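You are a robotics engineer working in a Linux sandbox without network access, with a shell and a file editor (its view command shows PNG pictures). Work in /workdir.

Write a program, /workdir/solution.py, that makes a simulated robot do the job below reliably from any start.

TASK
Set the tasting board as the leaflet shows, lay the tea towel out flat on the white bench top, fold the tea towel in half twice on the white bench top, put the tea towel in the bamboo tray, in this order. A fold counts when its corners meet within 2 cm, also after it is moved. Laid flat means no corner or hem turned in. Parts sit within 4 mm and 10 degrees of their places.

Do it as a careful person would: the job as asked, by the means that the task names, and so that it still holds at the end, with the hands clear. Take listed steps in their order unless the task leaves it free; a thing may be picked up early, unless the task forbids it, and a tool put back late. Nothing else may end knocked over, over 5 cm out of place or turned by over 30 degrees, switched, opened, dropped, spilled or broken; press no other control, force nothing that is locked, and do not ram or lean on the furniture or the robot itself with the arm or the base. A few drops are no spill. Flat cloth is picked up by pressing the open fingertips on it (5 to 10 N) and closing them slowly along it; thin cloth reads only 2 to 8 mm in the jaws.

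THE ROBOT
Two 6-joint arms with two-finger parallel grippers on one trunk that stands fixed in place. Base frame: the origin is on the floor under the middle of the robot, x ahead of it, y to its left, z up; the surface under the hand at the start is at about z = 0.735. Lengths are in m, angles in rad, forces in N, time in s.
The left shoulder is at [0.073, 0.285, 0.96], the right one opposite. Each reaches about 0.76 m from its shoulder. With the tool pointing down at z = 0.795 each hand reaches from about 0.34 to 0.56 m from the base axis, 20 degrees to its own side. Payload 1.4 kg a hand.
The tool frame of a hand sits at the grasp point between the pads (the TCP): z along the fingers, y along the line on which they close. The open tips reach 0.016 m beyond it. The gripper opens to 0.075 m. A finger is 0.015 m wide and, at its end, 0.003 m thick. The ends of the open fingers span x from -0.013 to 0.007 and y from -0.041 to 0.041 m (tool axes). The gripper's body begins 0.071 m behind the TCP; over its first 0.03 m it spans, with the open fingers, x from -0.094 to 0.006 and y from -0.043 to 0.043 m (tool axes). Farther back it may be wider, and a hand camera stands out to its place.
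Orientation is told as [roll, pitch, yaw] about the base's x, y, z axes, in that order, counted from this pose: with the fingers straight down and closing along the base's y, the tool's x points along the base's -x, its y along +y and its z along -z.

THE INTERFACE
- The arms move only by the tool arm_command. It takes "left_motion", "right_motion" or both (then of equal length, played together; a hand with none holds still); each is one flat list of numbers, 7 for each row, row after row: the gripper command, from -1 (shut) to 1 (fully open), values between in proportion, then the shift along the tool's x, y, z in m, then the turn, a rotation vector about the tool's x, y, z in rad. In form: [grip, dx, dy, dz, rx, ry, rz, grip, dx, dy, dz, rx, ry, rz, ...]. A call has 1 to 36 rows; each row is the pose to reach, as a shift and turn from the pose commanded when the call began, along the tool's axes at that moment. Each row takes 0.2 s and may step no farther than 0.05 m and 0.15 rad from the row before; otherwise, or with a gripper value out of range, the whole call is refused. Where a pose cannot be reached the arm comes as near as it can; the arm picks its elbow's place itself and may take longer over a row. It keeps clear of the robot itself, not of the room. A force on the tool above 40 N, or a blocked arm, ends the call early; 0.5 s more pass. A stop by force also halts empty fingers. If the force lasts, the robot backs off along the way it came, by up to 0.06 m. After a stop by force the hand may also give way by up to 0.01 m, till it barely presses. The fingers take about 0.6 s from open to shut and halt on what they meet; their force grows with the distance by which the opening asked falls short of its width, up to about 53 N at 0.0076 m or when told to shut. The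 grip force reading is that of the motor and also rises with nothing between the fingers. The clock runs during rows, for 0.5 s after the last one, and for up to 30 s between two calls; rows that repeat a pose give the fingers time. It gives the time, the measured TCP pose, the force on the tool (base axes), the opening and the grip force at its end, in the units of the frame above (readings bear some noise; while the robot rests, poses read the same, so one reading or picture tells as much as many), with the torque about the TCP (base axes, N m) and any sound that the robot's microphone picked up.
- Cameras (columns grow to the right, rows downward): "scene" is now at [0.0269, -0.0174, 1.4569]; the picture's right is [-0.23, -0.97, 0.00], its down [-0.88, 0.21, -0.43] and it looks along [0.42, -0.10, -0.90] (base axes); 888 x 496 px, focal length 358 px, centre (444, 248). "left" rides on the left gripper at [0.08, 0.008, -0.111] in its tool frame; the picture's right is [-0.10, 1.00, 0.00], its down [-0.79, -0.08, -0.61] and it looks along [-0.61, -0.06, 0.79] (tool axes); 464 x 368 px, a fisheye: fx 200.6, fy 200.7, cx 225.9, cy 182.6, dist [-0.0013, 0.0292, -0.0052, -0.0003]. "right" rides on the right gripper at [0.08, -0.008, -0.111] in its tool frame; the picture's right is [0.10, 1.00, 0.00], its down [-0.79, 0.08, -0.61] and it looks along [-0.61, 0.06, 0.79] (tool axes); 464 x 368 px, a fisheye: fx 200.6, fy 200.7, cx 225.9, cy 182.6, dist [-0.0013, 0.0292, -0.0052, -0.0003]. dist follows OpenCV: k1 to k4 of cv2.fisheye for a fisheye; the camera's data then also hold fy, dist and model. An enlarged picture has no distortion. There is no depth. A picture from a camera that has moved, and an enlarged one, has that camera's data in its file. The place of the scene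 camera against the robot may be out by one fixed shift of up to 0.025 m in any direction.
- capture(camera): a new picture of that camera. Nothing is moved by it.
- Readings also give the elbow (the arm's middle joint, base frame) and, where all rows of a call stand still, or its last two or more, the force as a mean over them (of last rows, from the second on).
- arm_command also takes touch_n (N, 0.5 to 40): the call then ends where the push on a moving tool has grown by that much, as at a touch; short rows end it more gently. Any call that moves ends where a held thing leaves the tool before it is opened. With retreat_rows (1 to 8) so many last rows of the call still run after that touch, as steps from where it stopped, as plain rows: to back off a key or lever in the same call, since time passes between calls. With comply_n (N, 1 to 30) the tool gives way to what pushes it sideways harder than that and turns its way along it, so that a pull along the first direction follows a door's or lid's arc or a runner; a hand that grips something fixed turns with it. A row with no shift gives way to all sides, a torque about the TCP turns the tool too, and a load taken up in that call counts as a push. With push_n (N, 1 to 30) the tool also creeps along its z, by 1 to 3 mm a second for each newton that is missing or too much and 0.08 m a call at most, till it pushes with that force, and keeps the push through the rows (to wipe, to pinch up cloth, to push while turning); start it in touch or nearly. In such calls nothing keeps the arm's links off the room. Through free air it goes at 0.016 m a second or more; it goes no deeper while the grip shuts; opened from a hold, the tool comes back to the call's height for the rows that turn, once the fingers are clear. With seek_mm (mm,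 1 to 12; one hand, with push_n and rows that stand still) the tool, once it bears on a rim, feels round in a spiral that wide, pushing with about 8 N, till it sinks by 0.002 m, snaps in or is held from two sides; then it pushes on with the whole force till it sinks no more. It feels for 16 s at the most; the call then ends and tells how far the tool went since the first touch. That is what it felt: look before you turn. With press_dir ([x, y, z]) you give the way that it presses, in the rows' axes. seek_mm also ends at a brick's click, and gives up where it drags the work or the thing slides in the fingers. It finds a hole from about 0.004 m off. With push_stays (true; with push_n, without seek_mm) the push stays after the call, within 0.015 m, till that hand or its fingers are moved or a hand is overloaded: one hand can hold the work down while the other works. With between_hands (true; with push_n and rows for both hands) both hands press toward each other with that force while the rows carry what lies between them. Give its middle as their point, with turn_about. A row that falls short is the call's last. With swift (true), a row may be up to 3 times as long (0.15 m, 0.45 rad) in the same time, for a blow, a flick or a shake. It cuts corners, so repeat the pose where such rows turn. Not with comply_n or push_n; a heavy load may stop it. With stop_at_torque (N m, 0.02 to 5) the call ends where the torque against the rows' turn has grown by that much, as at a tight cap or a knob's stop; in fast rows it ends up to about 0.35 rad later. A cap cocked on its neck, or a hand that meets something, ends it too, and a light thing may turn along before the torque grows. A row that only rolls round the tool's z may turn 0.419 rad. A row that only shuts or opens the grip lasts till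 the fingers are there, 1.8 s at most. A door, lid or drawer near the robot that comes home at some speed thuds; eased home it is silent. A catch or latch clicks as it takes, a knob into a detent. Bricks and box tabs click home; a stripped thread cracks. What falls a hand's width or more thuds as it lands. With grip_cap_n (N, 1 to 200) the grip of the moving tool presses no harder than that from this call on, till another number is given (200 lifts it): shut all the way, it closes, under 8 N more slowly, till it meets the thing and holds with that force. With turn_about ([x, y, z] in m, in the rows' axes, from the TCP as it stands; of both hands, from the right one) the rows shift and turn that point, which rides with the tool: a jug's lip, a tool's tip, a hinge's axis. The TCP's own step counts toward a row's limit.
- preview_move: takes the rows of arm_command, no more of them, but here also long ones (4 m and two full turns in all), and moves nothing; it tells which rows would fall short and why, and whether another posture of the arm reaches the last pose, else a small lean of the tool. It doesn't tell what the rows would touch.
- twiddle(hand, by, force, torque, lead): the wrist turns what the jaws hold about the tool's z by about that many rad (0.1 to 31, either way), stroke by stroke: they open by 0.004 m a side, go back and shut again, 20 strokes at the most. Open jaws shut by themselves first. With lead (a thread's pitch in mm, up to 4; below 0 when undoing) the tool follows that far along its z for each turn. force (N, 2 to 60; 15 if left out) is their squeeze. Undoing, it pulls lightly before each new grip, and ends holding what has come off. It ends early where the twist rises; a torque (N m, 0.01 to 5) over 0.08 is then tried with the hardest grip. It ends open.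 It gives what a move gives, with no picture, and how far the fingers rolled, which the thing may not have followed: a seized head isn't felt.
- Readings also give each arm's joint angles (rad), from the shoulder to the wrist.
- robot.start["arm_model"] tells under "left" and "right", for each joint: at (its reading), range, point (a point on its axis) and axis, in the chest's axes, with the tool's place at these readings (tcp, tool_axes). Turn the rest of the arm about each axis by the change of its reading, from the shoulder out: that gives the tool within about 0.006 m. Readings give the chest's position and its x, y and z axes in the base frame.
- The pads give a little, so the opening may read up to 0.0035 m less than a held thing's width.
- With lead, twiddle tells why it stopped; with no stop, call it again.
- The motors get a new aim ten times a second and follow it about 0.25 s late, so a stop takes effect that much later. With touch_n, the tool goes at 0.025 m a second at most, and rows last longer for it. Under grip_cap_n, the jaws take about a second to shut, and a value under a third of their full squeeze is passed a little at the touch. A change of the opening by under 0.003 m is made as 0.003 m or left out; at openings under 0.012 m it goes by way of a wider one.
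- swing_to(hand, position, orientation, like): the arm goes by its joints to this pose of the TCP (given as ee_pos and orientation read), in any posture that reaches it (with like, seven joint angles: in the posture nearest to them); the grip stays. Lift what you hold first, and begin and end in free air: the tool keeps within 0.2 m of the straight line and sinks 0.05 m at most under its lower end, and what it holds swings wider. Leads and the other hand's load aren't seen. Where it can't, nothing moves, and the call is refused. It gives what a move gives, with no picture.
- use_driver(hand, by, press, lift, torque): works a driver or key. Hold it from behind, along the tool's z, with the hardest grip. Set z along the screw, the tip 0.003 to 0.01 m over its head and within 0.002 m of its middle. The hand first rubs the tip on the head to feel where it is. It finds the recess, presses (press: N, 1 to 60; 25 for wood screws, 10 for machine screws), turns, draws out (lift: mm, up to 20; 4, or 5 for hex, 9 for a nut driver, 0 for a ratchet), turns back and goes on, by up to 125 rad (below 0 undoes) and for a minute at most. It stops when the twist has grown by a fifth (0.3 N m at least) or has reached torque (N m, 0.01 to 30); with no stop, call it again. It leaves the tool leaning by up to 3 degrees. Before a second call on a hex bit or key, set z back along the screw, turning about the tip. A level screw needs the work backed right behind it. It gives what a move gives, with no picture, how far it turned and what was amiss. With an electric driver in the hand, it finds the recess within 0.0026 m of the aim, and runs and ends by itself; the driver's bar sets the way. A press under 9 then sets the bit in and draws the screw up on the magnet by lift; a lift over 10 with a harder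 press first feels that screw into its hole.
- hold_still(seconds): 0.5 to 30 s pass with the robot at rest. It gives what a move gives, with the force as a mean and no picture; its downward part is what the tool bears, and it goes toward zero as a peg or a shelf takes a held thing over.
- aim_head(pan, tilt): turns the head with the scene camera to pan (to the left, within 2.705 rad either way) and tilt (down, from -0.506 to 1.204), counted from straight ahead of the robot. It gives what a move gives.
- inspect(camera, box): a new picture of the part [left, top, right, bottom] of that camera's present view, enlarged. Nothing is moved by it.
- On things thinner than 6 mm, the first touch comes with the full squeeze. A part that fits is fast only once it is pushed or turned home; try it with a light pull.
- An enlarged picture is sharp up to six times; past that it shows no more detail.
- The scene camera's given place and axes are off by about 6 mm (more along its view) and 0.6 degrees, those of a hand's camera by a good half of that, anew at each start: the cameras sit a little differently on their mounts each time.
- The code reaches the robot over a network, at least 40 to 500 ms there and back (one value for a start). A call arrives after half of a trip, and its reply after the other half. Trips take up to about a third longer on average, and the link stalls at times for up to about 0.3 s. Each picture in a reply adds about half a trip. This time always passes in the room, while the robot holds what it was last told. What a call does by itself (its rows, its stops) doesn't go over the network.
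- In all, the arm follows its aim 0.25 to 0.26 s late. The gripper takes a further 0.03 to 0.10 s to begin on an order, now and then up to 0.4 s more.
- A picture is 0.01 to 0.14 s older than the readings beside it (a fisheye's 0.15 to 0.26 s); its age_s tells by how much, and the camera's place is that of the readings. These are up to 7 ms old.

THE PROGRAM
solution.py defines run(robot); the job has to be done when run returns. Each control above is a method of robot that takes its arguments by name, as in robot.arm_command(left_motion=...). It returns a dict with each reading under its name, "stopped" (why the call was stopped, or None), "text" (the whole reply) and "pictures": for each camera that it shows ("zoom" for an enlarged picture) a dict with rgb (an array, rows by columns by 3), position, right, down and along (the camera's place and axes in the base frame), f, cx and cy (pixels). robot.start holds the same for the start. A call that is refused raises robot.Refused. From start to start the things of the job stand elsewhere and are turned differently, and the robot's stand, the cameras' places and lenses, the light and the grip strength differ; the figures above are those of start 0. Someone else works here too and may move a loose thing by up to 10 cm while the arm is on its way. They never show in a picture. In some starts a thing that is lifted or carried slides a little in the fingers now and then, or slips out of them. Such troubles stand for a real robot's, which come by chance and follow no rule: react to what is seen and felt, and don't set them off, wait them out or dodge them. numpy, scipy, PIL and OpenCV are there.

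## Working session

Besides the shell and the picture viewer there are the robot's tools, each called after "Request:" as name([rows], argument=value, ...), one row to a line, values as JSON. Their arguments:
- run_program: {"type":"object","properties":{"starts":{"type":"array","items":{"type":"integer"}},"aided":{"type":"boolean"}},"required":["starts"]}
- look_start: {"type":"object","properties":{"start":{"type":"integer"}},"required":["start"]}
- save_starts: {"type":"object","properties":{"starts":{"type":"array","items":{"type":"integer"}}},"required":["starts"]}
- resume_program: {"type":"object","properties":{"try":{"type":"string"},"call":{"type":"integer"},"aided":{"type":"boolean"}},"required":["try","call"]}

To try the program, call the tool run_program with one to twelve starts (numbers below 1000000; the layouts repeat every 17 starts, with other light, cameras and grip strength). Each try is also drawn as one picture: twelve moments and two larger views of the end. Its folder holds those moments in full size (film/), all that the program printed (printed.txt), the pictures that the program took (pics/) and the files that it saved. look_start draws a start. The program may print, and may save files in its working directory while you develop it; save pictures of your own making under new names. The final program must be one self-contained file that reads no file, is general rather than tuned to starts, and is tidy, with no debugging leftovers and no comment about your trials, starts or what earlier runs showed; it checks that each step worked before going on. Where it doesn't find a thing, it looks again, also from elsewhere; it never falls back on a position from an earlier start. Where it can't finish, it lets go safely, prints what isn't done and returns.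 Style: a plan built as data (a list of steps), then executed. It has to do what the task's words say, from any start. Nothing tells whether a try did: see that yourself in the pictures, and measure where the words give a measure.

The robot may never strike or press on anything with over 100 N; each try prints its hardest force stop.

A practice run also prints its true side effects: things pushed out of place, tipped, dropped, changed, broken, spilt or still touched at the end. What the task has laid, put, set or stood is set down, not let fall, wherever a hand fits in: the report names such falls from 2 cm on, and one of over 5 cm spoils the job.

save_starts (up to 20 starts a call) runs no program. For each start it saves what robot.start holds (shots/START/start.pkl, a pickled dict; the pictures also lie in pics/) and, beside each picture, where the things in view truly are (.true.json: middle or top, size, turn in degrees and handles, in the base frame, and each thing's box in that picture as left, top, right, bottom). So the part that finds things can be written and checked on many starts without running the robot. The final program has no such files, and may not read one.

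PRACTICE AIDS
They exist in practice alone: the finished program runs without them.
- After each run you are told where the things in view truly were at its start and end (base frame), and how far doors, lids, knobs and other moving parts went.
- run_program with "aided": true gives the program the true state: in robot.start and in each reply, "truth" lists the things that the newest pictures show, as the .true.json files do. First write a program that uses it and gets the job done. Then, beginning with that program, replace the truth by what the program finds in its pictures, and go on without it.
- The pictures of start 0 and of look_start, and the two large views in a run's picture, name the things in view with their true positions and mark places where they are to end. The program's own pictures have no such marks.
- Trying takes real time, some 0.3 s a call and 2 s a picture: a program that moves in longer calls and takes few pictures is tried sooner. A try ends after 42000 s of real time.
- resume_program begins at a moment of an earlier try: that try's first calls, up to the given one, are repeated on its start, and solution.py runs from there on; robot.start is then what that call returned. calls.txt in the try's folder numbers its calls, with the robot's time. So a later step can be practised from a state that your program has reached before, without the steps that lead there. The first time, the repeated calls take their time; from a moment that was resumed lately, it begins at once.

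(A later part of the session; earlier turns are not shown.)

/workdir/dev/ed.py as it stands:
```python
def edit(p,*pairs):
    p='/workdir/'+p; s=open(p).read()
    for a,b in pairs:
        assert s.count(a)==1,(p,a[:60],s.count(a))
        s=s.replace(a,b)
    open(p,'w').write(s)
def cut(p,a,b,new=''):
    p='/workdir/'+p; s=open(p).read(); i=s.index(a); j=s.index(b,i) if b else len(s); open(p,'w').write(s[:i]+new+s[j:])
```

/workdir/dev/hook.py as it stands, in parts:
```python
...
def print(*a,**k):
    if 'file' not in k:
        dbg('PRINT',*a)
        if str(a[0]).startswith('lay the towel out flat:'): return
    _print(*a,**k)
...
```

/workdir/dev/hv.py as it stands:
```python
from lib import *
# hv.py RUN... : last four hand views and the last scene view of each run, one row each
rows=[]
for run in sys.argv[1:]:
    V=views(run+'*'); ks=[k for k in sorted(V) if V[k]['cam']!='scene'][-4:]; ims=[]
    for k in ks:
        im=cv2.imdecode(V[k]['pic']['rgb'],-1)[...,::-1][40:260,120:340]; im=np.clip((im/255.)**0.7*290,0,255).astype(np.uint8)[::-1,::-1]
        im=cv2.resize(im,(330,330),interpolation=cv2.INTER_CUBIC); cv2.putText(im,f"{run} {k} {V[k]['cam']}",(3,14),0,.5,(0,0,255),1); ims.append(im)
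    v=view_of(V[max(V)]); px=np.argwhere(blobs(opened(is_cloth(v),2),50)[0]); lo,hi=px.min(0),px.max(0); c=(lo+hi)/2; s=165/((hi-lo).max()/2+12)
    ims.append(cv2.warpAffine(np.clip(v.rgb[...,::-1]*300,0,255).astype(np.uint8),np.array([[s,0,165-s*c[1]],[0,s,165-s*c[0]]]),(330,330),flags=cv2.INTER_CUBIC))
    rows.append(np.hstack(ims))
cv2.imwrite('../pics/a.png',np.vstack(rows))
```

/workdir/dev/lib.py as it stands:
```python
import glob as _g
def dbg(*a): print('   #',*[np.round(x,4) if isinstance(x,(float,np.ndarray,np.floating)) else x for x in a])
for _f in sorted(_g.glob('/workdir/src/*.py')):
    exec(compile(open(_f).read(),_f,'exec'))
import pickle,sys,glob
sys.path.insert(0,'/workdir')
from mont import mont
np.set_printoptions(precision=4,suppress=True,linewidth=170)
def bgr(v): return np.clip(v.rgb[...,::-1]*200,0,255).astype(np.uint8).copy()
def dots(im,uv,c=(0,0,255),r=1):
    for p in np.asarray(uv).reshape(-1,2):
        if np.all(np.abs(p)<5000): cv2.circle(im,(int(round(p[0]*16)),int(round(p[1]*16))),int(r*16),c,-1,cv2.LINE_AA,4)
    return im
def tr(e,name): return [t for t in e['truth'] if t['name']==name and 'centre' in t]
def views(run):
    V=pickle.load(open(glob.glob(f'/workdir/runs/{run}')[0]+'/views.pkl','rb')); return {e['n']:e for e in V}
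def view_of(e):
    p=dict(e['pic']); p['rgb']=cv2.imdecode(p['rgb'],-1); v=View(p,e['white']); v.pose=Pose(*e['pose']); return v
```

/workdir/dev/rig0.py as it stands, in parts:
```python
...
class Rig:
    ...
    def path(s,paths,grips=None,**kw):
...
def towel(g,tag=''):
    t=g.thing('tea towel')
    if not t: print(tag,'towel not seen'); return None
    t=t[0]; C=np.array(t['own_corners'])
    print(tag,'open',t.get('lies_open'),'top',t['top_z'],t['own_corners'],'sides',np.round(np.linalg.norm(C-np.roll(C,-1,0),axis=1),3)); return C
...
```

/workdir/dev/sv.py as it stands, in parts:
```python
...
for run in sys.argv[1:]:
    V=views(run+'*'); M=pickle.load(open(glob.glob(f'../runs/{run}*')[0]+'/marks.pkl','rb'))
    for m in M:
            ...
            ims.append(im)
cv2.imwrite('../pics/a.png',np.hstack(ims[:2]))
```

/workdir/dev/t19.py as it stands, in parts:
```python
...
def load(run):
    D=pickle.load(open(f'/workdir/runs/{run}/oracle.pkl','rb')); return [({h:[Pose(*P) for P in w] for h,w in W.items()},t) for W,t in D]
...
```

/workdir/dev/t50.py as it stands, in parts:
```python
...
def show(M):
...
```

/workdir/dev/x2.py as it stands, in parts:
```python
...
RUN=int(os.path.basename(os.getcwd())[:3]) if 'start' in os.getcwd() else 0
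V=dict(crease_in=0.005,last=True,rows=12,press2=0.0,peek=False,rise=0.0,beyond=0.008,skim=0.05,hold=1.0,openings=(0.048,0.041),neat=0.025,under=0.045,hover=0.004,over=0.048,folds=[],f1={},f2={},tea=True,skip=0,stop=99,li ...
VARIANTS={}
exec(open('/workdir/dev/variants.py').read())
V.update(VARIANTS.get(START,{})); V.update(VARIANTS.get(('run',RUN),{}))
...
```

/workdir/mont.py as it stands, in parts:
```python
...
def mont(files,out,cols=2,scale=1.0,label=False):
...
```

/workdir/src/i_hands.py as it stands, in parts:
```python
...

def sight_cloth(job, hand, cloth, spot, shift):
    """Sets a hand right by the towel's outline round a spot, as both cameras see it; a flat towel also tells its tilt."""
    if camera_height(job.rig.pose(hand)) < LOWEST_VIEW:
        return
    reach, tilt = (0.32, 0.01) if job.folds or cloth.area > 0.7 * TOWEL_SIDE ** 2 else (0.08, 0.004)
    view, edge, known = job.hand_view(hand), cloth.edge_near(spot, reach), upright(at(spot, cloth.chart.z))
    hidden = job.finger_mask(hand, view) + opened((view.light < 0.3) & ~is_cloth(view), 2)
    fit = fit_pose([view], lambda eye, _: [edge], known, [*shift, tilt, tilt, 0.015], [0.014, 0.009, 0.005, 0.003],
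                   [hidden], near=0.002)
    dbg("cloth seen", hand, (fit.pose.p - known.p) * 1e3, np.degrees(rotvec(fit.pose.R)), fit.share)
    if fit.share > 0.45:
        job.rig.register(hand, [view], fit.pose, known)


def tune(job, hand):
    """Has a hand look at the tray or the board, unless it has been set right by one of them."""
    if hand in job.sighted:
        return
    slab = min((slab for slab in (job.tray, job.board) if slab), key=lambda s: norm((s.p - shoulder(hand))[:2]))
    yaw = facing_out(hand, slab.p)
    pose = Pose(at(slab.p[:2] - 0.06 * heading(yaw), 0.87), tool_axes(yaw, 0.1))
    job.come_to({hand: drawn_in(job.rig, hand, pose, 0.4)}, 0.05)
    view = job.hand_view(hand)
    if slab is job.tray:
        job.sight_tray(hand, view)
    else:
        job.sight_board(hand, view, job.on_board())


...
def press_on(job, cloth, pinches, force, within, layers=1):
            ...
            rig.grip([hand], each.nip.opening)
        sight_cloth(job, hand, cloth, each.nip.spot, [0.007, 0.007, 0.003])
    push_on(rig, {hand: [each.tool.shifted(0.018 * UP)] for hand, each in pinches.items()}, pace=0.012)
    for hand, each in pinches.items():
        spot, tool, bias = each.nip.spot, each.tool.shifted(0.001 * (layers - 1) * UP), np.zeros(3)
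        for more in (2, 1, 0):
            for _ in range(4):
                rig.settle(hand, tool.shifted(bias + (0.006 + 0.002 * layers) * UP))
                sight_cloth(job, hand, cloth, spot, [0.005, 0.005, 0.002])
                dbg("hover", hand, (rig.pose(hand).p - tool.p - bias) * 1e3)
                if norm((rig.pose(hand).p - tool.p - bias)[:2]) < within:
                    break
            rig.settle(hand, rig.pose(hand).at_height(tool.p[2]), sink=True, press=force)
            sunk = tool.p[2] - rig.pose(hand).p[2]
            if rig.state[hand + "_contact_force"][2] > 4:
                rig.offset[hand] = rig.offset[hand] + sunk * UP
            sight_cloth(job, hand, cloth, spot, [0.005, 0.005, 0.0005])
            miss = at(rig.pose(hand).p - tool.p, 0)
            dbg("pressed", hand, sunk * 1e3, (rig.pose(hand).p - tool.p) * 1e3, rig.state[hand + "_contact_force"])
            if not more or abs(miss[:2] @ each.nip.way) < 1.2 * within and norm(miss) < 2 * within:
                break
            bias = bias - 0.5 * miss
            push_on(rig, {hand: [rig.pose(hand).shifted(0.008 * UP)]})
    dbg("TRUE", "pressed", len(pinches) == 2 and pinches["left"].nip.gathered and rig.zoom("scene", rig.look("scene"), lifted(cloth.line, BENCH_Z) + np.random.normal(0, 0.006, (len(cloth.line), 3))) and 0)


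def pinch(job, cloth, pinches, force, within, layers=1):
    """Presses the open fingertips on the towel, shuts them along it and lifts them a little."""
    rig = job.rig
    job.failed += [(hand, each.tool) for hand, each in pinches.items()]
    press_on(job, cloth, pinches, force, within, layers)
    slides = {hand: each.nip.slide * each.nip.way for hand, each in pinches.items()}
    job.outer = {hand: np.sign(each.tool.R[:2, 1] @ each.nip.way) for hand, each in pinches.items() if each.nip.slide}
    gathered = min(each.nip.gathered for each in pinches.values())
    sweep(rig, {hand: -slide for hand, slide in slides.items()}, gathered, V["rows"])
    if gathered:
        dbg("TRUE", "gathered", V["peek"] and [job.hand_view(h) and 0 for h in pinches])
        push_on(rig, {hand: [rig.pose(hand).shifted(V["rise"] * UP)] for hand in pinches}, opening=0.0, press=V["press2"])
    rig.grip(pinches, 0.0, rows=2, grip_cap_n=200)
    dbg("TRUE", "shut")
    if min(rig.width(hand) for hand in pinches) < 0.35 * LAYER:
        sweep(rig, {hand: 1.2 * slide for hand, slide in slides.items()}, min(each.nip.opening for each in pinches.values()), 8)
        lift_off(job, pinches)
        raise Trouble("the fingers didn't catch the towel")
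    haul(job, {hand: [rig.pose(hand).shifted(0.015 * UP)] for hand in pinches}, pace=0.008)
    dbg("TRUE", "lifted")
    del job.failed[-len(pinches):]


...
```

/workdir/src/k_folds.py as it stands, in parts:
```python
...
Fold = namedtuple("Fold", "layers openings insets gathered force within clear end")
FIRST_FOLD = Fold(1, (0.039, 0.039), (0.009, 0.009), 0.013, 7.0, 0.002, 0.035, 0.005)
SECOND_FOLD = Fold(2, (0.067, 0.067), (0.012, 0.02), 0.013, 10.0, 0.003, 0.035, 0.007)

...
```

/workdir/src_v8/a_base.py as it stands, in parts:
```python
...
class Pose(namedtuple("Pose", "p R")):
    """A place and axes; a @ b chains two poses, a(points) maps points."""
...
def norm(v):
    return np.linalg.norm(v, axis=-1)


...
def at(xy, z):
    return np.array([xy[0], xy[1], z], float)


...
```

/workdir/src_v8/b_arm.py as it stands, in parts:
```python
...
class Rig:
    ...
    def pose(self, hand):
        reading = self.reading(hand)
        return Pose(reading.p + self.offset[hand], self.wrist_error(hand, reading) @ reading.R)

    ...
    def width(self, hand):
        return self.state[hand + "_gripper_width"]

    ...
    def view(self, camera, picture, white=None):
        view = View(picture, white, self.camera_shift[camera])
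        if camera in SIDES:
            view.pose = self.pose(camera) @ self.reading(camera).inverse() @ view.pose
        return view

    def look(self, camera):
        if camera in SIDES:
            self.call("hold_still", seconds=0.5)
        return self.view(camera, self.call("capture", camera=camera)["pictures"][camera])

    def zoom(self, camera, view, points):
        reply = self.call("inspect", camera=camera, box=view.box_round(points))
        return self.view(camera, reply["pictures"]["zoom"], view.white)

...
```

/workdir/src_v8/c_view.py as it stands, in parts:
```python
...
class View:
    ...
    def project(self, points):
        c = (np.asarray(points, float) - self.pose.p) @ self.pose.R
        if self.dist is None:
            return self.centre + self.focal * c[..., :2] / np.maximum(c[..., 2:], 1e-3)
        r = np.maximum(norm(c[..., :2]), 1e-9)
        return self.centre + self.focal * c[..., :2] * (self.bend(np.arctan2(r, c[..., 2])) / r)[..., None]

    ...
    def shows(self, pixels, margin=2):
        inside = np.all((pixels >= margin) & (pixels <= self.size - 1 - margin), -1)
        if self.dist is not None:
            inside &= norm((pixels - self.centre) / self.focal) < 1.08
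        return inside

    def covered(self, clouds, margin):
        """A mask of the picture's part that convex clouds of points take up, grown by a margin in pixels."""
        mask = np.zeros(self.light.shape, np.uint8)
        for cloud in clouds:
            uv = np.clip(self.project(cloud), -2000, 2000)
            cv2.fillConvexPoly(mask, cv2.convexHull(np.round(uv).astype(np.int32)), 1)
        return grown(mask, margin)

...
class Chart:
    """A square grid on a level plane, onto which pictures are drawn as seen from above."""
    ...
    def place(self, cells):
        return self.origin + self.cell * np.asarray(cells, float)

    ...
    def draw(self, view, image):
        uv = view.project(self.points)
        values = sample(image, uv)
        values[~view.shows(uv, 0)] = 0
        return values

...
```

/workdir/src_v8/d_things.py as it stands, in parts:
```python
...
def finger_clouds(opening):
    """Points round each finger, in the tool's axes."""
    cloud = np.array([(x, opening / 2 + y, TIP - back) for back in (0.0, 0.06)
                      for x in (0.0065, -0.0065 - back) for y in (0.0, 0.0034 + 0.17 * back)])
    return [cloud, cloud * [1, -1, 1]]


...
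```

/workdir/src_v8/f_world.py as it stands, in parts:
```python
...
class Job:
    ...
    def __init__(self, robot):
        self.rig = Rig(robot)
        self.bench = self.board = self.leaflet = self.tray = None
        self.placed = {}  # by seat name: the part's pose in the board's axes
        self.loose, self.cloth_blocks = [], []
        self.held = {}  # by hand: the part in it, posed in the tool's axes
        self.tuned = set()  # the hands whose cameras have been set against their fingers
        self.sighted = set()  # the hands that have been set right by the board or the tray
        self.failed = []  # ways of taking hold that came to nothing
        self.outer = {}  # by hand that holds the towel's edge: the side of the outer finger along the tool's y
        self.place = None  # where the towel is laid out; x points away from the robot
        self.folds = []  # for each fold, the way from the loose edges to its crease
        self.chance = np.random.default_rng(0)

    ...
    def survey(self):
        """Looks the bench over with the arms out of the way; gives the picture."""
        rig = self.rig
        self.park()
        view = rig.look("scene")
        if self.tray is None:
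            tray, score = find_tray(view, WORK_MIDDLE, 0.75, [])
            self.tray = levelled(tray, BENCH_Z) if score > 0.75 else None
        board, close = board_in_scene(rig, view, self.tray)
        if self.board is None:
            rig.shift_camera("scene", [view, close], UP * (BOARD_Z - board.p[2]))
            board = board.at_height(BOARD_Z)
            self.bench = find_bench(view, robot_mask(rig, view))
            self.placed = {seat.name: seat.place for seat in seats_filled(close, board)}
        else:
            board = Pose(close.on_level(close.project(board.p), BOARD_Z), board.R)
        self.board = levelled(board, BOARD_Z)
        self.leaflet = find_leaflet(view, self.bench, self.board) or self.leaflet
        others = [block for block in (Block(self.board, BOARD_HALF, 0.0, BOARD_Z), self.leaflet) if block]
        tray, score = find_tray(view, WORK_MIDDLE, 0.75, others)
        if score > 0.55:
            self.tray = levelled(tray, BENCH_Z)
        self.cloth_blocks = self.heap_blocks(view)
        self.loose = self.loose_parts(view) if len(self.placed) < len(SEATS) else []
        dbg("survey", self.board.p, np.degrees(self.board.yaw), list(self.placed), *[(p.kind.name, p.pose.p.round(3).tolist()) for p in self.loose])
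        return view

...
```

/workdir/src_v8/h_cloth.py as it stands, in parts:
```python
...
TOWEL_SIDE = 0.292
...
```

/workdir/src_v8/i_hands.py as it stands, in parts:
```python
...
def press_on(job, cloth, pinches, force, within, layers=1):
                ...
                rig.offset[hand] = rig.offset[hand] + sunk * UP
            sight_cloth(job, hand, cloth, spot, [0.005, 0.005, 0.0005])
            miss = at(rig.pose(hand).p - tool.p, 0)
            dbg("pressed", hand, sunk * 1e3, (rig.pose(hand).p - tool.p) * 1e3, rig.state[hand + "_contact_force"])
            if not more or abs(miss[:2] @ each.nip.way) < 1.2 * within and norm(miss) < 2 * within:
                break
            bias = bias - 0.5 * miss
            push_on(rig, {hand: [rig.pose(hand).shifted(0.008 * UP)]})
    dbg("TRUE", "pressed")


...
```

View /workdir/pics/a.png

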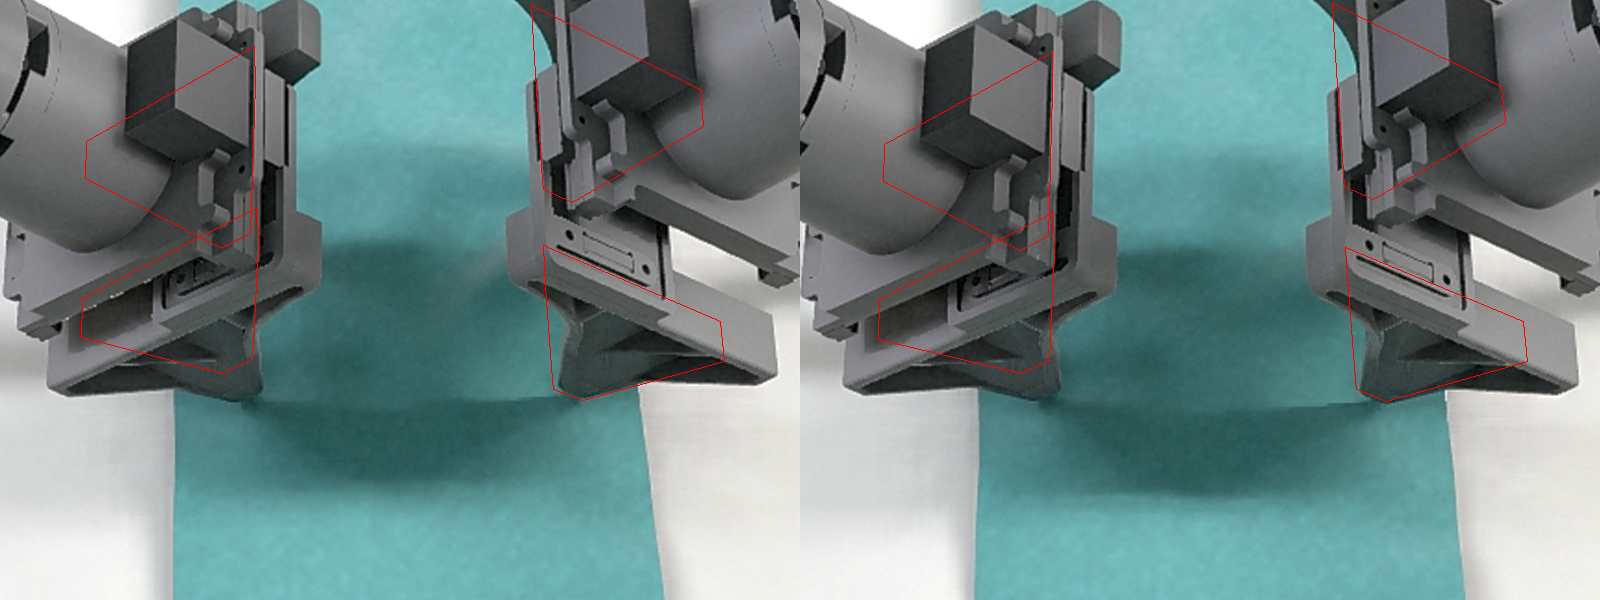

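```bash
cd /workdir/dev; cat > /tmp/e.py <<'E'
import sys; sys.path.insert(0,'/workdir/dev')
from ed import *
edit('src/i_hands.py',('def tune(job, hand):','''def find_fingertip(view, cloud):
    """How far a finger, given as points round it, stands from there in a picture from above, and how well it shows."""
    tip = cloud[:4].mean(0)
    chart = Chart(tip, 0.04, 0.0005, tip[2])
    finger, away = chart.draw(view, view.covered([cloud], 0)) > 0.5, norm(chart.points - tip)
    inside, around = finger & (away < 0.016), ~finger & (away < 0.016)
    dark = chart.draw(view, (view.teal < V["tip_teal"]) & (view.light < V["tip_light"]))
    score = cv2.filter2D(dark, -1, inside / inside.sum() - around / around.sum()) * (away < 0.02)
    _, best, _, cell = cv2.minMaxLoc(score)
    return at(chart.place(cell) - tip[:2], 0), best


def sight_tips(job, hand):
    """Sets a hand right by its nearer fingertip as the scene camera sees it; False if that doesn't show."""
    rig = job.rig
    clouds = [rig.pose(hand)(cloud) for cloud in finger_clouds(rig.width(hand))]
    cloud = min(clouds, key=lambda each: norm(each[0] - job.scene.pose.p))
    shift, score = find_fingertip(rig.zoom("scene", job.scene, cloud[0] + 0.06 * np.concatenate([np.eye(3), -np.eye(3)])), cloud)
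    dbg("tip seen", hand, shift * 1e3, score)
    if score > 0.7:
        rig.offset[hand] = rig.offset[hand] + shift
    return score > 0.7


def tune(job, hand):'''))
edit('src/f_world.py',('        view = rig.look("scene")\n','        view = self.scene = rig.look("scene")\n'),
("        self.bench = self.board = self.leaflet = self.tray = None\n","        self.scene = None  # the last picture of the whole bench\n        self.bench = self.board = self.leaflet = self.tray = None\n"))
E
python3 /tmp/e.py; sed -i 's/V=dict(crease_in/V=dict(tip_teal=0.08,tip_light=0.6,crease_in/' x2.py
cat > t51.py <<'E'
import lib
from lib import *
ims=[]
for run in sys.argv[1:]:
    W=views(run+'*'); M=pickle.load(open(glob.glob(f'../runs/{run}*')[0]+'/marks.pkl','rb'))
    for m in M:
        if m['tag']=='pressed' and m['n'] in W and W[m['n']]['cam']=='scene':
            e=W[m['n']]; v=view_of(e)
            for h,t in e['tools'].items():
                cl=min([Pose(*t)(c) for c in finger_clouds(m['w'][h])],key=lambda c:norm(c[0]-v.pose.p))
                for tt in (0.05,0.12,0.08):
                    lib.V=dict(tip_teal=tt,tip_light=0.6); sh,sc=find_fingertip(v,cl); print(run,h,tt,(sh*1e3).round(1),round(sc,2))
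                c=v.project(cl[:4].mean(0)+sh); s=200/(v.focal[0]*0.06/0.83); A=np.array([[s,0,100-s*c[0]],[0,s,100-s*c[1]]])
                for src in (np.clip(v.rgb[...,::-1]**0.7*260,0,255),np.repeat(np.clip(v.teal*800+50,0,255)[...,None],3,-1)):
                    im=cv2.warpAffine(src.astype(np.uint8),A,(200,200),flags=cv2.INTER_CUBIC)
                    cv2.polylines(im,[cv2.convexHull((v.project(cl+sh)*s+A[:,2]).astype(np.int32))],True,(0,0,255),1); ims.append(im)
mont(ims,'../pics/a.png',4,1.5)
E
python3 t51.py 053 054
```

```text
053 left 0.05 [17.  -9.5  0. ] 0.64
053 left 0.12 [-9. -2.  0.] 0.94
053 left 0.08 [-7.5 -1.5  0. ] 0.92
053 right 0.05 [ 5.5 -4.5  0. ] 0.75
053 right 0.12 [ 2.  -2.5  0. ] 0.93
053 right 0.08 [ 2.5 -3.5  0. ] 0.92
054 left 0.05 [ 17.  -10.5   0. ] 0.64
054 left 0.12 [-8. -3.  0.] 0.94
054 left 0.08 [-7. -2.  0.] 0.92
054 right 0.05 [ 4. -6.  0.] 0.7
054 right 0.12 [ 0.5 -3.   0. ] 0.93
054 right 0.08 [ 2.  -3.5  0. ] 0.91
```

View /workdir/pics/a.png

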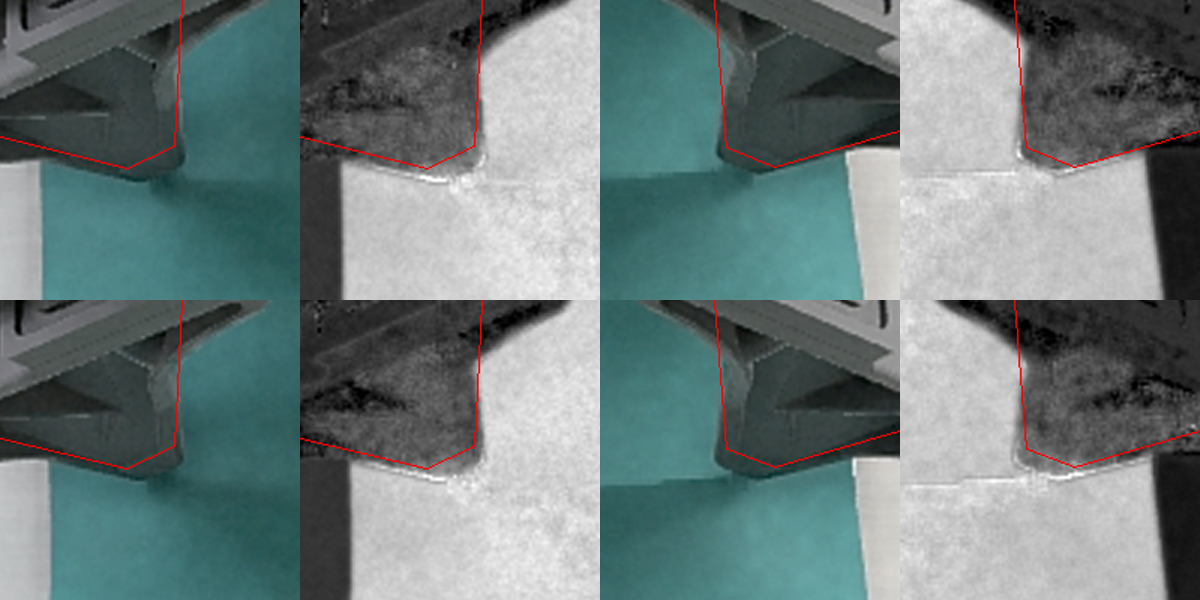

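```bash
cd /workdir/dev; cat > /tmp/e.py <<'E'
import sys; sys.path.insert(0,'/workdir/dev')
from ed import *
edit('src/i_hands.py',('''(view.teal < V["tip_teal"]) & (view.light < V["tip_light"]))''','''(view.teal < V["tip_teal"] * np.percentile(view.teal, 90)) & (view.light < V["tip_light"]))'''))
E
python3 /tmp/e.py; sed -i 's/(0.05,0.12,0.08)/(0.65,0.85,0.75)/' t51.py; python3 t51.py 053 054
```

```text
053 left 0.65 [-9. -2.  0.] 0.94
053 left 0.85 [-10.   -2.5   0. ] 0.92
053 left 0.75 [-9.  -2.5  0. ] 0.94
053 right 0.65 [ 2.  -2.5  0. ] 0.93
053 right 0.85 [ 1.  -2.5  0. ] 0.94
053 right 0.75 [ 1. -3.  0.] 0.94
054 left 0.65 [-8. -3.  0.] 0.94
054 left 0.85 [-8.5 -3.   0. ] 0.92
054 left 0.75 [-8.5 -3.   0. ] 0.94
054 right 0.65 [ 0.5 -3.   0. ] 0.93
054 right 0.85 [-0.5 -2.   0. ] 0.92
054 right 0.75 [ 0.5 -2.   0. ] 0.93
```

View /workdir/pics/a.png

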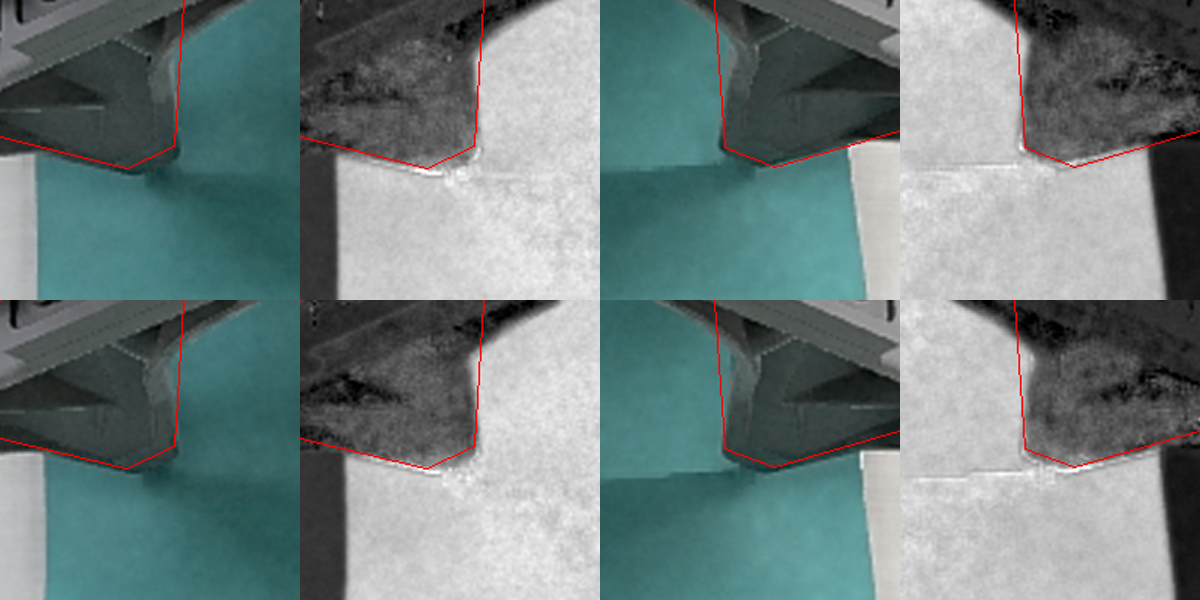

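```bash
cd /workdir/dev; cat > /tmp/e.py <<'E'
import sys; sys.path.insert(0,'/workdir/dev')
from ed import *
edit('src/i_hands.py',('''V["tip_teal"] * np.percentile(view.teal, 90)) & (view.light < V["tip_light"]))''','''0.78 * np.percentile(view.teal, 90)) & (view.light < 0.6))'''),
("finger_clouds(rig.width(hand))]\n","finger_clouds(rig.width(hand) - 0.002)]  # the rim mirrors the towel\n"),
('''def tune(job, hand):''','''def sight_close(job, hand, cloth, spot, height_slack):
    """Sets a hand right that is close over the towel."""
    if not (lies_low(job, cloth) and sight_tips(job, hand)):
        sight_cloth(job, hand, cloth, spot, [0.005, 0.005, height_slack])


def tune(job, hand):'''),
("                sight_cloth(job, hand, cloth, spot, [0.005, 0.005, 0.002])\n","                sight_close(job, hand, cloth, spot, 0.002)\n"),
("            sight_cloth(job, hand, cloth, spot, [0.005, 0.005, 0.0005])\n","            sight_close(job, hand, cloth, spot, 0.0005)\n"),
("(0.32, 0.01) if job.folds or cloth.area > 0.7 * TOWEL_SIDE ** 2 else","(0.32, 0.01) if lies_low(job, cloth) else"),
("def sight_cloth(job, hand, cloth, spot, shift):",'''def lies_low(job, cloth):
    """Whether the towel is folded or nearly spread out, and not in a heap."""
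    return bool(job.folds) or cloth.area > 0.7 * TOWEL_SIDE ** 2


def sight_cloth(job, hand, cloth, spot, shift):'''))
cut('src/i_hands.py','    dbg("TRUE", "pressed", len','\n\n\ndef pinch(','    dbg("TRUE", "pressed")')
E
python3 /tmp/e.py; sed -i 's/tip_teal=0.08,tip_light=0.6,//' x2.py
cat > variants.py <<'E'
V.update(src='037_start208',folds=[[0,1]],steps=['press_crease','fold_again'],peek=True)
VARIANTS={('run',55):dict(rise=0.001,f2=dict(insets=(0.018,0.018),openings=(0.042,0.070),gathered=0.014)),
('run',56):dict(rise=0.001,f2=dict(insets=(0.015,0.018),openings=(0.070,0.070),gathered=0.014)),
('run',57):dict(rise=0.0,f2=dict(insets=(0.018,0.018),openings=(0.039,0.067),gathered=0.012))}
E
python3 build.py x2.py x8.py
```

```text
2821 lines
```

Request:
resume_program(try="037_start208", call=610, aided=true)

```text
start 208: the program ran to its end; ended at 753 s after 79 calls; force stops 0; side effects: none; picture: runs/055_start208/film.png
truly, at the start (base frame, m): tasting board middle [0.51, -0.305, 0.743], turned -103.0 degrees; clay teapot middle [0.367, -0.268, 0.759], turned -95.0 degrees; teapot lid middle [0.352, -0.449, 0.748], turned -165.0 degrees; tasting cup middle [0.278, -0.165, 0.752], turned 171.0 degrees; tasting cup middle [0.276, -0.255, 0.752], turned -40.0 degrees; tasting cup middle [0.267, -0.462, 0.752], turned -27.0 degrees; tea towel middle [0.461, -0.006, 0.75], its own corners [[0.495, 0.115, 0.736], [0.422, 0.025, 0.736], [0.474, -0.104, 0.736], [0.529, 0.009, 0.736]], 31% lying open; white bench top top [0.57, -0.01, 0.735], turned -90.0 degrees; bamboo tray top [0.41, 0.325, 0.739], turned -90.0 degrees; bamboo tray middle [0.41, 0.325, 0.746], turned -90.0 degrees
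truly, at the end (base frame, m): tasting board middle [0.51, -0.305, 0.743], turned -103.0 degrees; clay teapot middle [0.546, -0.315, 0.769], turned -103.0 degrees; teapot lid middle [0.547, -0.313, 0.799], turned -38.0 degrees; tasting cup middle [0.473, -0.296, 0.762], turned -141.0 degrees; tasting cup middle [0.487, -0.231, 0.762], turned -41.0 degrees; tasting cup middle [0.457, -0.361, 0.762], turned -39.0 degrees; tea towel middle [0.459, -0.013, 0.74], its own corners [[0.526, -0.083, 0.743], [0.528, -0.078, 0.738], [0.527, -0.086, 0.737], [0.503, -0.097, 0.739]], 27% lying open; white bench top top [0.57, -0.01, 0.735], turned -90.0 degrees; bamboo tray top [0.41, 0.325, 0.739], turned -90.0 degrees
fold_agai  0.27 [26 27 31] t=298
real 306 clock 752.8 calls 76
```

Request:
resume_program(try="037_start208", call=610, aided=true)

```text
start 208: the program ran to its end; ended at 754 s after 81 calls; force stops 0; side effects: none; picture: runs/056_start208/film.png
truly, at the start (base frame, m): tasting board middle [0.51, -0.305, 0.743], turned -103.0 degrees; clay teapot middle [0.367, -0.268, 0.759], turned -95.0 degrees; teapot lid middle [0.352, -0.449, 0.748], turned -165.0 degrees; tasting cup middle [0.278, -0.165, 0.752], turned 171.0 degrees; tasting cup middle [0.276, -0.255, 0.752], turned -40.0 degrees; tasting cup middle [0.267, -0.462, 0.752], turned -27.0 degrees; tea towel middle [0.461, -0.006, 0.75], its own corners [[0.495, 0.115, 0.736], [0.422, 0.025, 0.736], [0.474, -0.104, 0.736], [0.529, 0.009, 0.736]], 31% lying open; white bench top top [0.57, -0.01, 0.735], turned -90.0 degrees; bamboo tray top [0.41, 0.325, 0.739], turned -90.0 degrees; bamboo tray middle [0.41, 0.325, 0.746], turned -90.0 degrees
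truly, at the end (base frame, m): tasting board middle [0.51, -0.305, 0.743], turned -103.0 degrees; clay teapot middle [0.546, -0.315, 0.769], turned -103.0 degrees; teapot lid middle [0.547, -0.313, 0.799], turned -38.0 degrees; tasting cup middle [0.473, -0.296, 0.762], turned -141.0 degrees; tasting cup middle [0.487, -0.231, 0.762], turned -41.0 degrees; tasting cup middle [0.457, -0.361, 0.762], turned -39.0 degrees; tea towel middle [0.45, -0.013, 0.74], its own corners [[0.514, -0.095, 0.74], [0.516, -0.089, 0.736], [0.531, -0.063, 0.739], [0.508, -0.075, 0.738]], 28% lying open; white bench top top [0.57, -0.01, 0.735], turned -90.0 degrees; bamboo tray top [0.41, 0.325, 0.739], turned -90.0 degrees
fold_agai  0.28 [26 30 36] t=281
real 289 clock 753.6 calls 78
```

Request:
resume_program(try="037_start208", call=610, aided=true)

```text
start 208: the program ran to its end; ended at 755 s after 82 calls; force stops 0; side effects: none; picture: runs/057_start208/film.png
truly, at the start (base frame, m): tasting board middle [0.51, -0.305, 0.743], turned -103.0 degrees; clay teapot middle [0.367, -0.268, 0.759], turned -95.0 degrees; teapot lid middle [0.352, -0.449, 0.748], turned -165.0 degrees; tasting cup middle [0.278, -0.165, 0.752], turned 171.0 degrees; tasting cup middle [0.276, -0.255, 0.752], turned -40.0 degrees; tasting cup middle [0.267, -0.462, 0.752], turned -27.0 degrees; tea towel middle [0.461, -0.006, 0.75], its own corners [[0.495, 0.115, 0.736], [0.422, 0.025, 0.736], [0.474, -0.104, 0.736], [0.529, 0.009, 0.736]], 31% lying open; white bench top top [0.57, -0.01, 0.735], turned -90.0 degrees; bamboo tray top [0.41, 0.325, 0.739], turned -90.0 degrees; bamboo tray middle [0.41, 0.325, 0.746], turned -90.0 degrees
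truly, at the end (base frame, m): tasting board middle [0.51, -0.305, 0.743], turned -103.0 degrees; clay teapot middle [0.546, -0.315, 0.769], turned -103.0 degrees; teapot lid middle [0.547, -0.313, 0.799], turned -38.0 degrees; tasting cup middle [0.473, -0.296, 0.762], turned -141.0 degrees; tasting cup middle [0.487, -0.231, 0.762], turned -41.0 degrees; tasting cup middle [0.457, -0.361, 0.762], turned -39.0 degrees; tea towel middle [0.455, -0.014, 0.74], its own corners [[0.52, -0.086, 0.743], [0.523, -0.082, 0.739], [0.521, -0.091, 0.739], [0.513, -0.085, 0.736]], 27% lying open; white bench top top [0.57, -0.01, 0.735], turned -90.0 degrees; bamboo tray top [0.41, 0.325, 0.739], turned -90.0 degrees
fold_agai  0.27 [10 10 11] t=277
real 286 clock 754.8 calls 79
```

```bash
cd /workdir/dev; python3 t50.py 055 056 057 | grep -v "opened\|look\|ready\|laid"; grep -h "tip seen\|hover\| pressed [rl]\|STOP\|cloth seen" ../runs/055*/dbg.txt | cut -c1-100; python3 hv.py 055 056 057
```

```text
055_start208
 order near-top near-bot far-top far-bot; along -142 -148 142 139 | line -125 -125 -135 -130 z   3   1   3   1
  gathered in  35  35  33  33 | line -16 -18 -11 -12 w 128 131
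  shut     in  55  41  33  33 | line -23 -23  -8  -9 w  20  36
  lifted   in  65  50  32  32 | line -28 -26  -8  -9 w  20  36
  hung     u  -15  -3  10   8 | line -10  -2   3   9 z  14  -6  -3  -5 w  20  36
  out      u  -19   6   5   8 | line  -9  -1   2   7 z   0  -2   4  -1 w 139 143
056_start208
 order near-top near-bot far-top far-bot; along -142 -148 143 140 | line -128 -127 -138 -132 z   3   1   3   1
  gathered in  31  20  27  27 | line  -5  -2  -7  -7 w 124 122
  shut     in  30  19  31  30 | line   1   5  -7  -7 w  41  43
  lifted   in  27  18  37  36 | line   6  11 -10 -10 w  41  41
  hung     u   -9  -8   9   8 | line   9  17 -16 -10 z   3 -13   7   5 w  41  41
  out      u   -9  13  -3  -1 | line   5  18 -15  -9 z   0   1   2  -2 w 141 143
057_start208
 order near-top near-bot far-top far-bot; along -142 -148 142 140 | line -126 -125 -132 -128 z   3   1   3   1
  gathered in  25  26  32  30 | line -10 -13 -15 -15 w 116 109
  shut     in  33  31  34  33 | line -16 -17 -12 -12 w  22  43
  lifted   in  30  27  38  37 | line -19 -21 -12 -13 w  22  43
  hung     u  -13 -11  13  12 | line   3  -8   2   3 z   1   0   1  -1 w  22  43
  out      u   -6   1   1   4 | line   2  -5   0   4 z  -3   0   4   0 w 139 138
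   9  648.9 cloth seen left [-2.291 -6.403  3.435] [ 0.369 -1.291 -0.654] 0.7284
  12  651.8 tip seen left [-4.5 -5.   0. ] 0.8973
  12  651.8 hover left [ 0.267 -1.832 13.451]
  14  653.7 tip seen left [-0.5  1.   0. ] 0.9138
  14  653.7 pressed left 3.5486 [-1.233  1.268  0.   ] [-2.5, 0.7, 8.3]
  21  674.5 cloth seen right [ 7.185  0.978 -0.408] [-0.06  -0.827  1.691] 0.9597
  24  677.6 tip seen right [-7.   1.5  0. ] 0.892
  24  677.6 hover right [ 0.986  0.125 16.338]
  26  679.4 tip seen right [4. 0. 0.] 0.9142
  26  679.4 pressed right -5.8382 [ 5.686 -3.375  0.   ] [-0.3, 0.7, 11.2]
  37  703.5 cloth seen left [-8.982 -5.127  1.437] [-0.045 -0.16  -0.237] 0.7067
  39  704.7 cloth seen right [-11.687   8.351 -10.36 ] [ 1.484  0.472 -0.567] 0.7973
  42  708.2 tip seen left [-10.5  -3.5   0. ] 0.9676
  42  708.2 hover left [-10.327  -1.108   9.813]
  44  710.1 tip seen left [-0.5 -1.   0. ] 0.9717
  44  710.1 hover left [-2.027 -1.608  9.613]
  46  711.8 tip seen left [ 0.5 -1.5  0. ] 0.959
  46  711.8 pressed left 1.7871 [-3.527 -0.308  0.   ] [2.4, -1.5, 9.7]
  48  713.7 tip seen right [-8.5  0.   0. ] 0.9593
  48  713.7 hover right [-7.071 -2.36  12.591]
  50  715.6 tip seen right [-0.5  1.   0. ] 0.9587
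  50  715.6 hover right [-0.171  1.44  10.591]
  52  717.5 tip seen right [1.5 1.5 0. ] 0.9467
  52  717.5 pressed right -0.6908 [0.729 1.24  0.   ] [1.9, -0.6, 11.0]
```

View /workdir/pics/a.png

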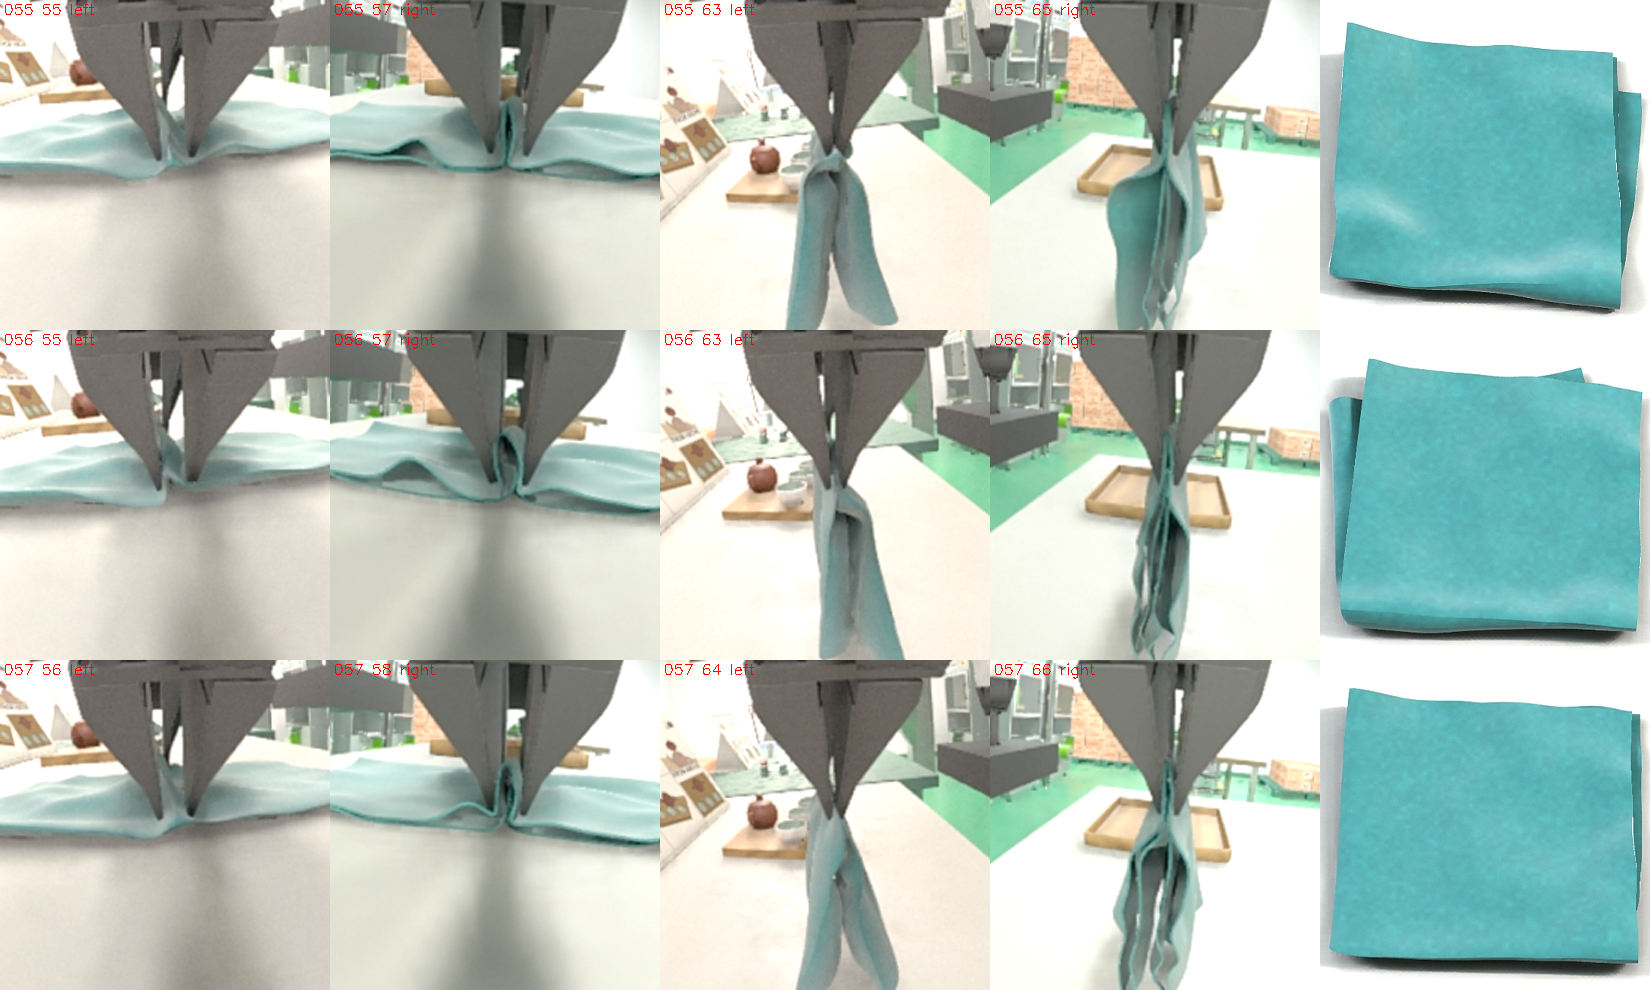

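```bash
cd /workdir/dev; cat > /tmp/e.py <<'E'
import sys; sys.path.insert(0,'/workdir/dev')
from ed import *
edit('src/k_folds.py',('''FIRST_FOLD = Fold(1, (0.039, 0.039), (0.009, 0.009), 0.013, 7.0, 0.002, 0.035, 0.005)
SECOND_FOLD = Fold(2, (0.067, 0.067), (0.012, 0.02), 0.013, 10.0, 0.003, 0.035, 0.007)''','''FIRST_FOLD = Fold(1, (0.039, 0.039), (0.009, 0.009), 0.012, 7.0, 0.002, 0.035, 0.005)
SECOND_FOLD = Fold(2, (0.039, 0.067), (0.018, 0.018), 0.012, 10.0, 0.002, 0.035, 0.007)'''))
E
python3 /tmp/e.py
cat rr.py | head -30; python3 rr.py 037 | cut -c1-260 | head -60
```

```text
import pickle,sys,glob,re,numpy as np
def rounds(run):
    M=pickle.load(open(run+'/marks.pkl','rb')); L=open(run+'/dbg.txt').read().splitlines()
    lays=[(int(l.split()[0]),l.split()[3],l.split()[4]) for l in L if ' LAY ' in l]
    out=[]
    for i,(n,act,ins) in enumerate(lays):
        n1=lays[i+1][0] if i+1<len(lays) else 10**6
        before=[m for m in M if m['tag']=='look' and m['n']<=n][-1]
        ms=[m for m in M if n<m['n']<=n1]; after=next((m for m in ms if m['tag']=='look'),None)
        if after: ms=[m for m in ms if m['n']<=after['n']]
        g={}
        for m in ms: g.setdefault(m['tag'],m)
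        err=[l.split(':',1)[1].strip()[:30] for l in L if ' PRINT lay the' in l and n<int(l.split()[0])<=(after['n'] if after else n1)]
        out.append(dict(n=n,act=act,ins=ins,before=before,after=after,g=g,err=err))
    return out
def tips(t):
    p,R=t; return p+R@[0.0065*np.clip(-4*R[2,0],-1,1),0,0.016]
if __name__=='__main__':
  for run in sys.argv[1:]:
    print('==',run)
    for r in rounds('/workdir/runs/'+run):
        g=r['g']; s=''
        if 'pressed' in g:
            m=g['pressed']; ids=[]
            for h in('left','right'):
                p,R=m['tools'][h]; t=tips((p,R)); w=m['w'][h]; F=[t+R[:,1]*w/2,t-R[:,1]*w/2]
                d=np.array([[np.linalg.norm((f-c)[:2]) for c in m['C']] for f in F]).min(0); k=d.argmin(); ids.append(k)
                s+=f" {h[0]}:c{k}@{d[k]*1e3:3.0f} ln{np.arccos(-R[2,2]):.1f}"
            s+=' adj' if (ids[0]-ids[1])%2 else ' dia' if ids[0]!=ids[1] else ' same'
        if 'shut' in g: s+=' w %.1f %.1f'%tuple(g['shut']['w'][h]*1e3 for h in('left','right'))
== 037Traceback (most recent call last):
  File "/workdir/dev/rr.py", line 21, in <module>
    for r in rounds('/workdir/runs/'+run):
             ~~~~~~^^^^^^^^^^^^^^^^^^^^^^
  File "/workdir/dev/rr.py", line 3, in rounds
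    M=pickle.load(open(run+'/marks.pkl','rb')); L=open(run+'/dbg.txt').read().splitlines()
                  ~~~~^^^^^^^^^^^^^^^^^^^^^^^
FileNotFoundError: [Errno 2] No such file or directory: '/workdir/runs/037/marks.pkl'
```

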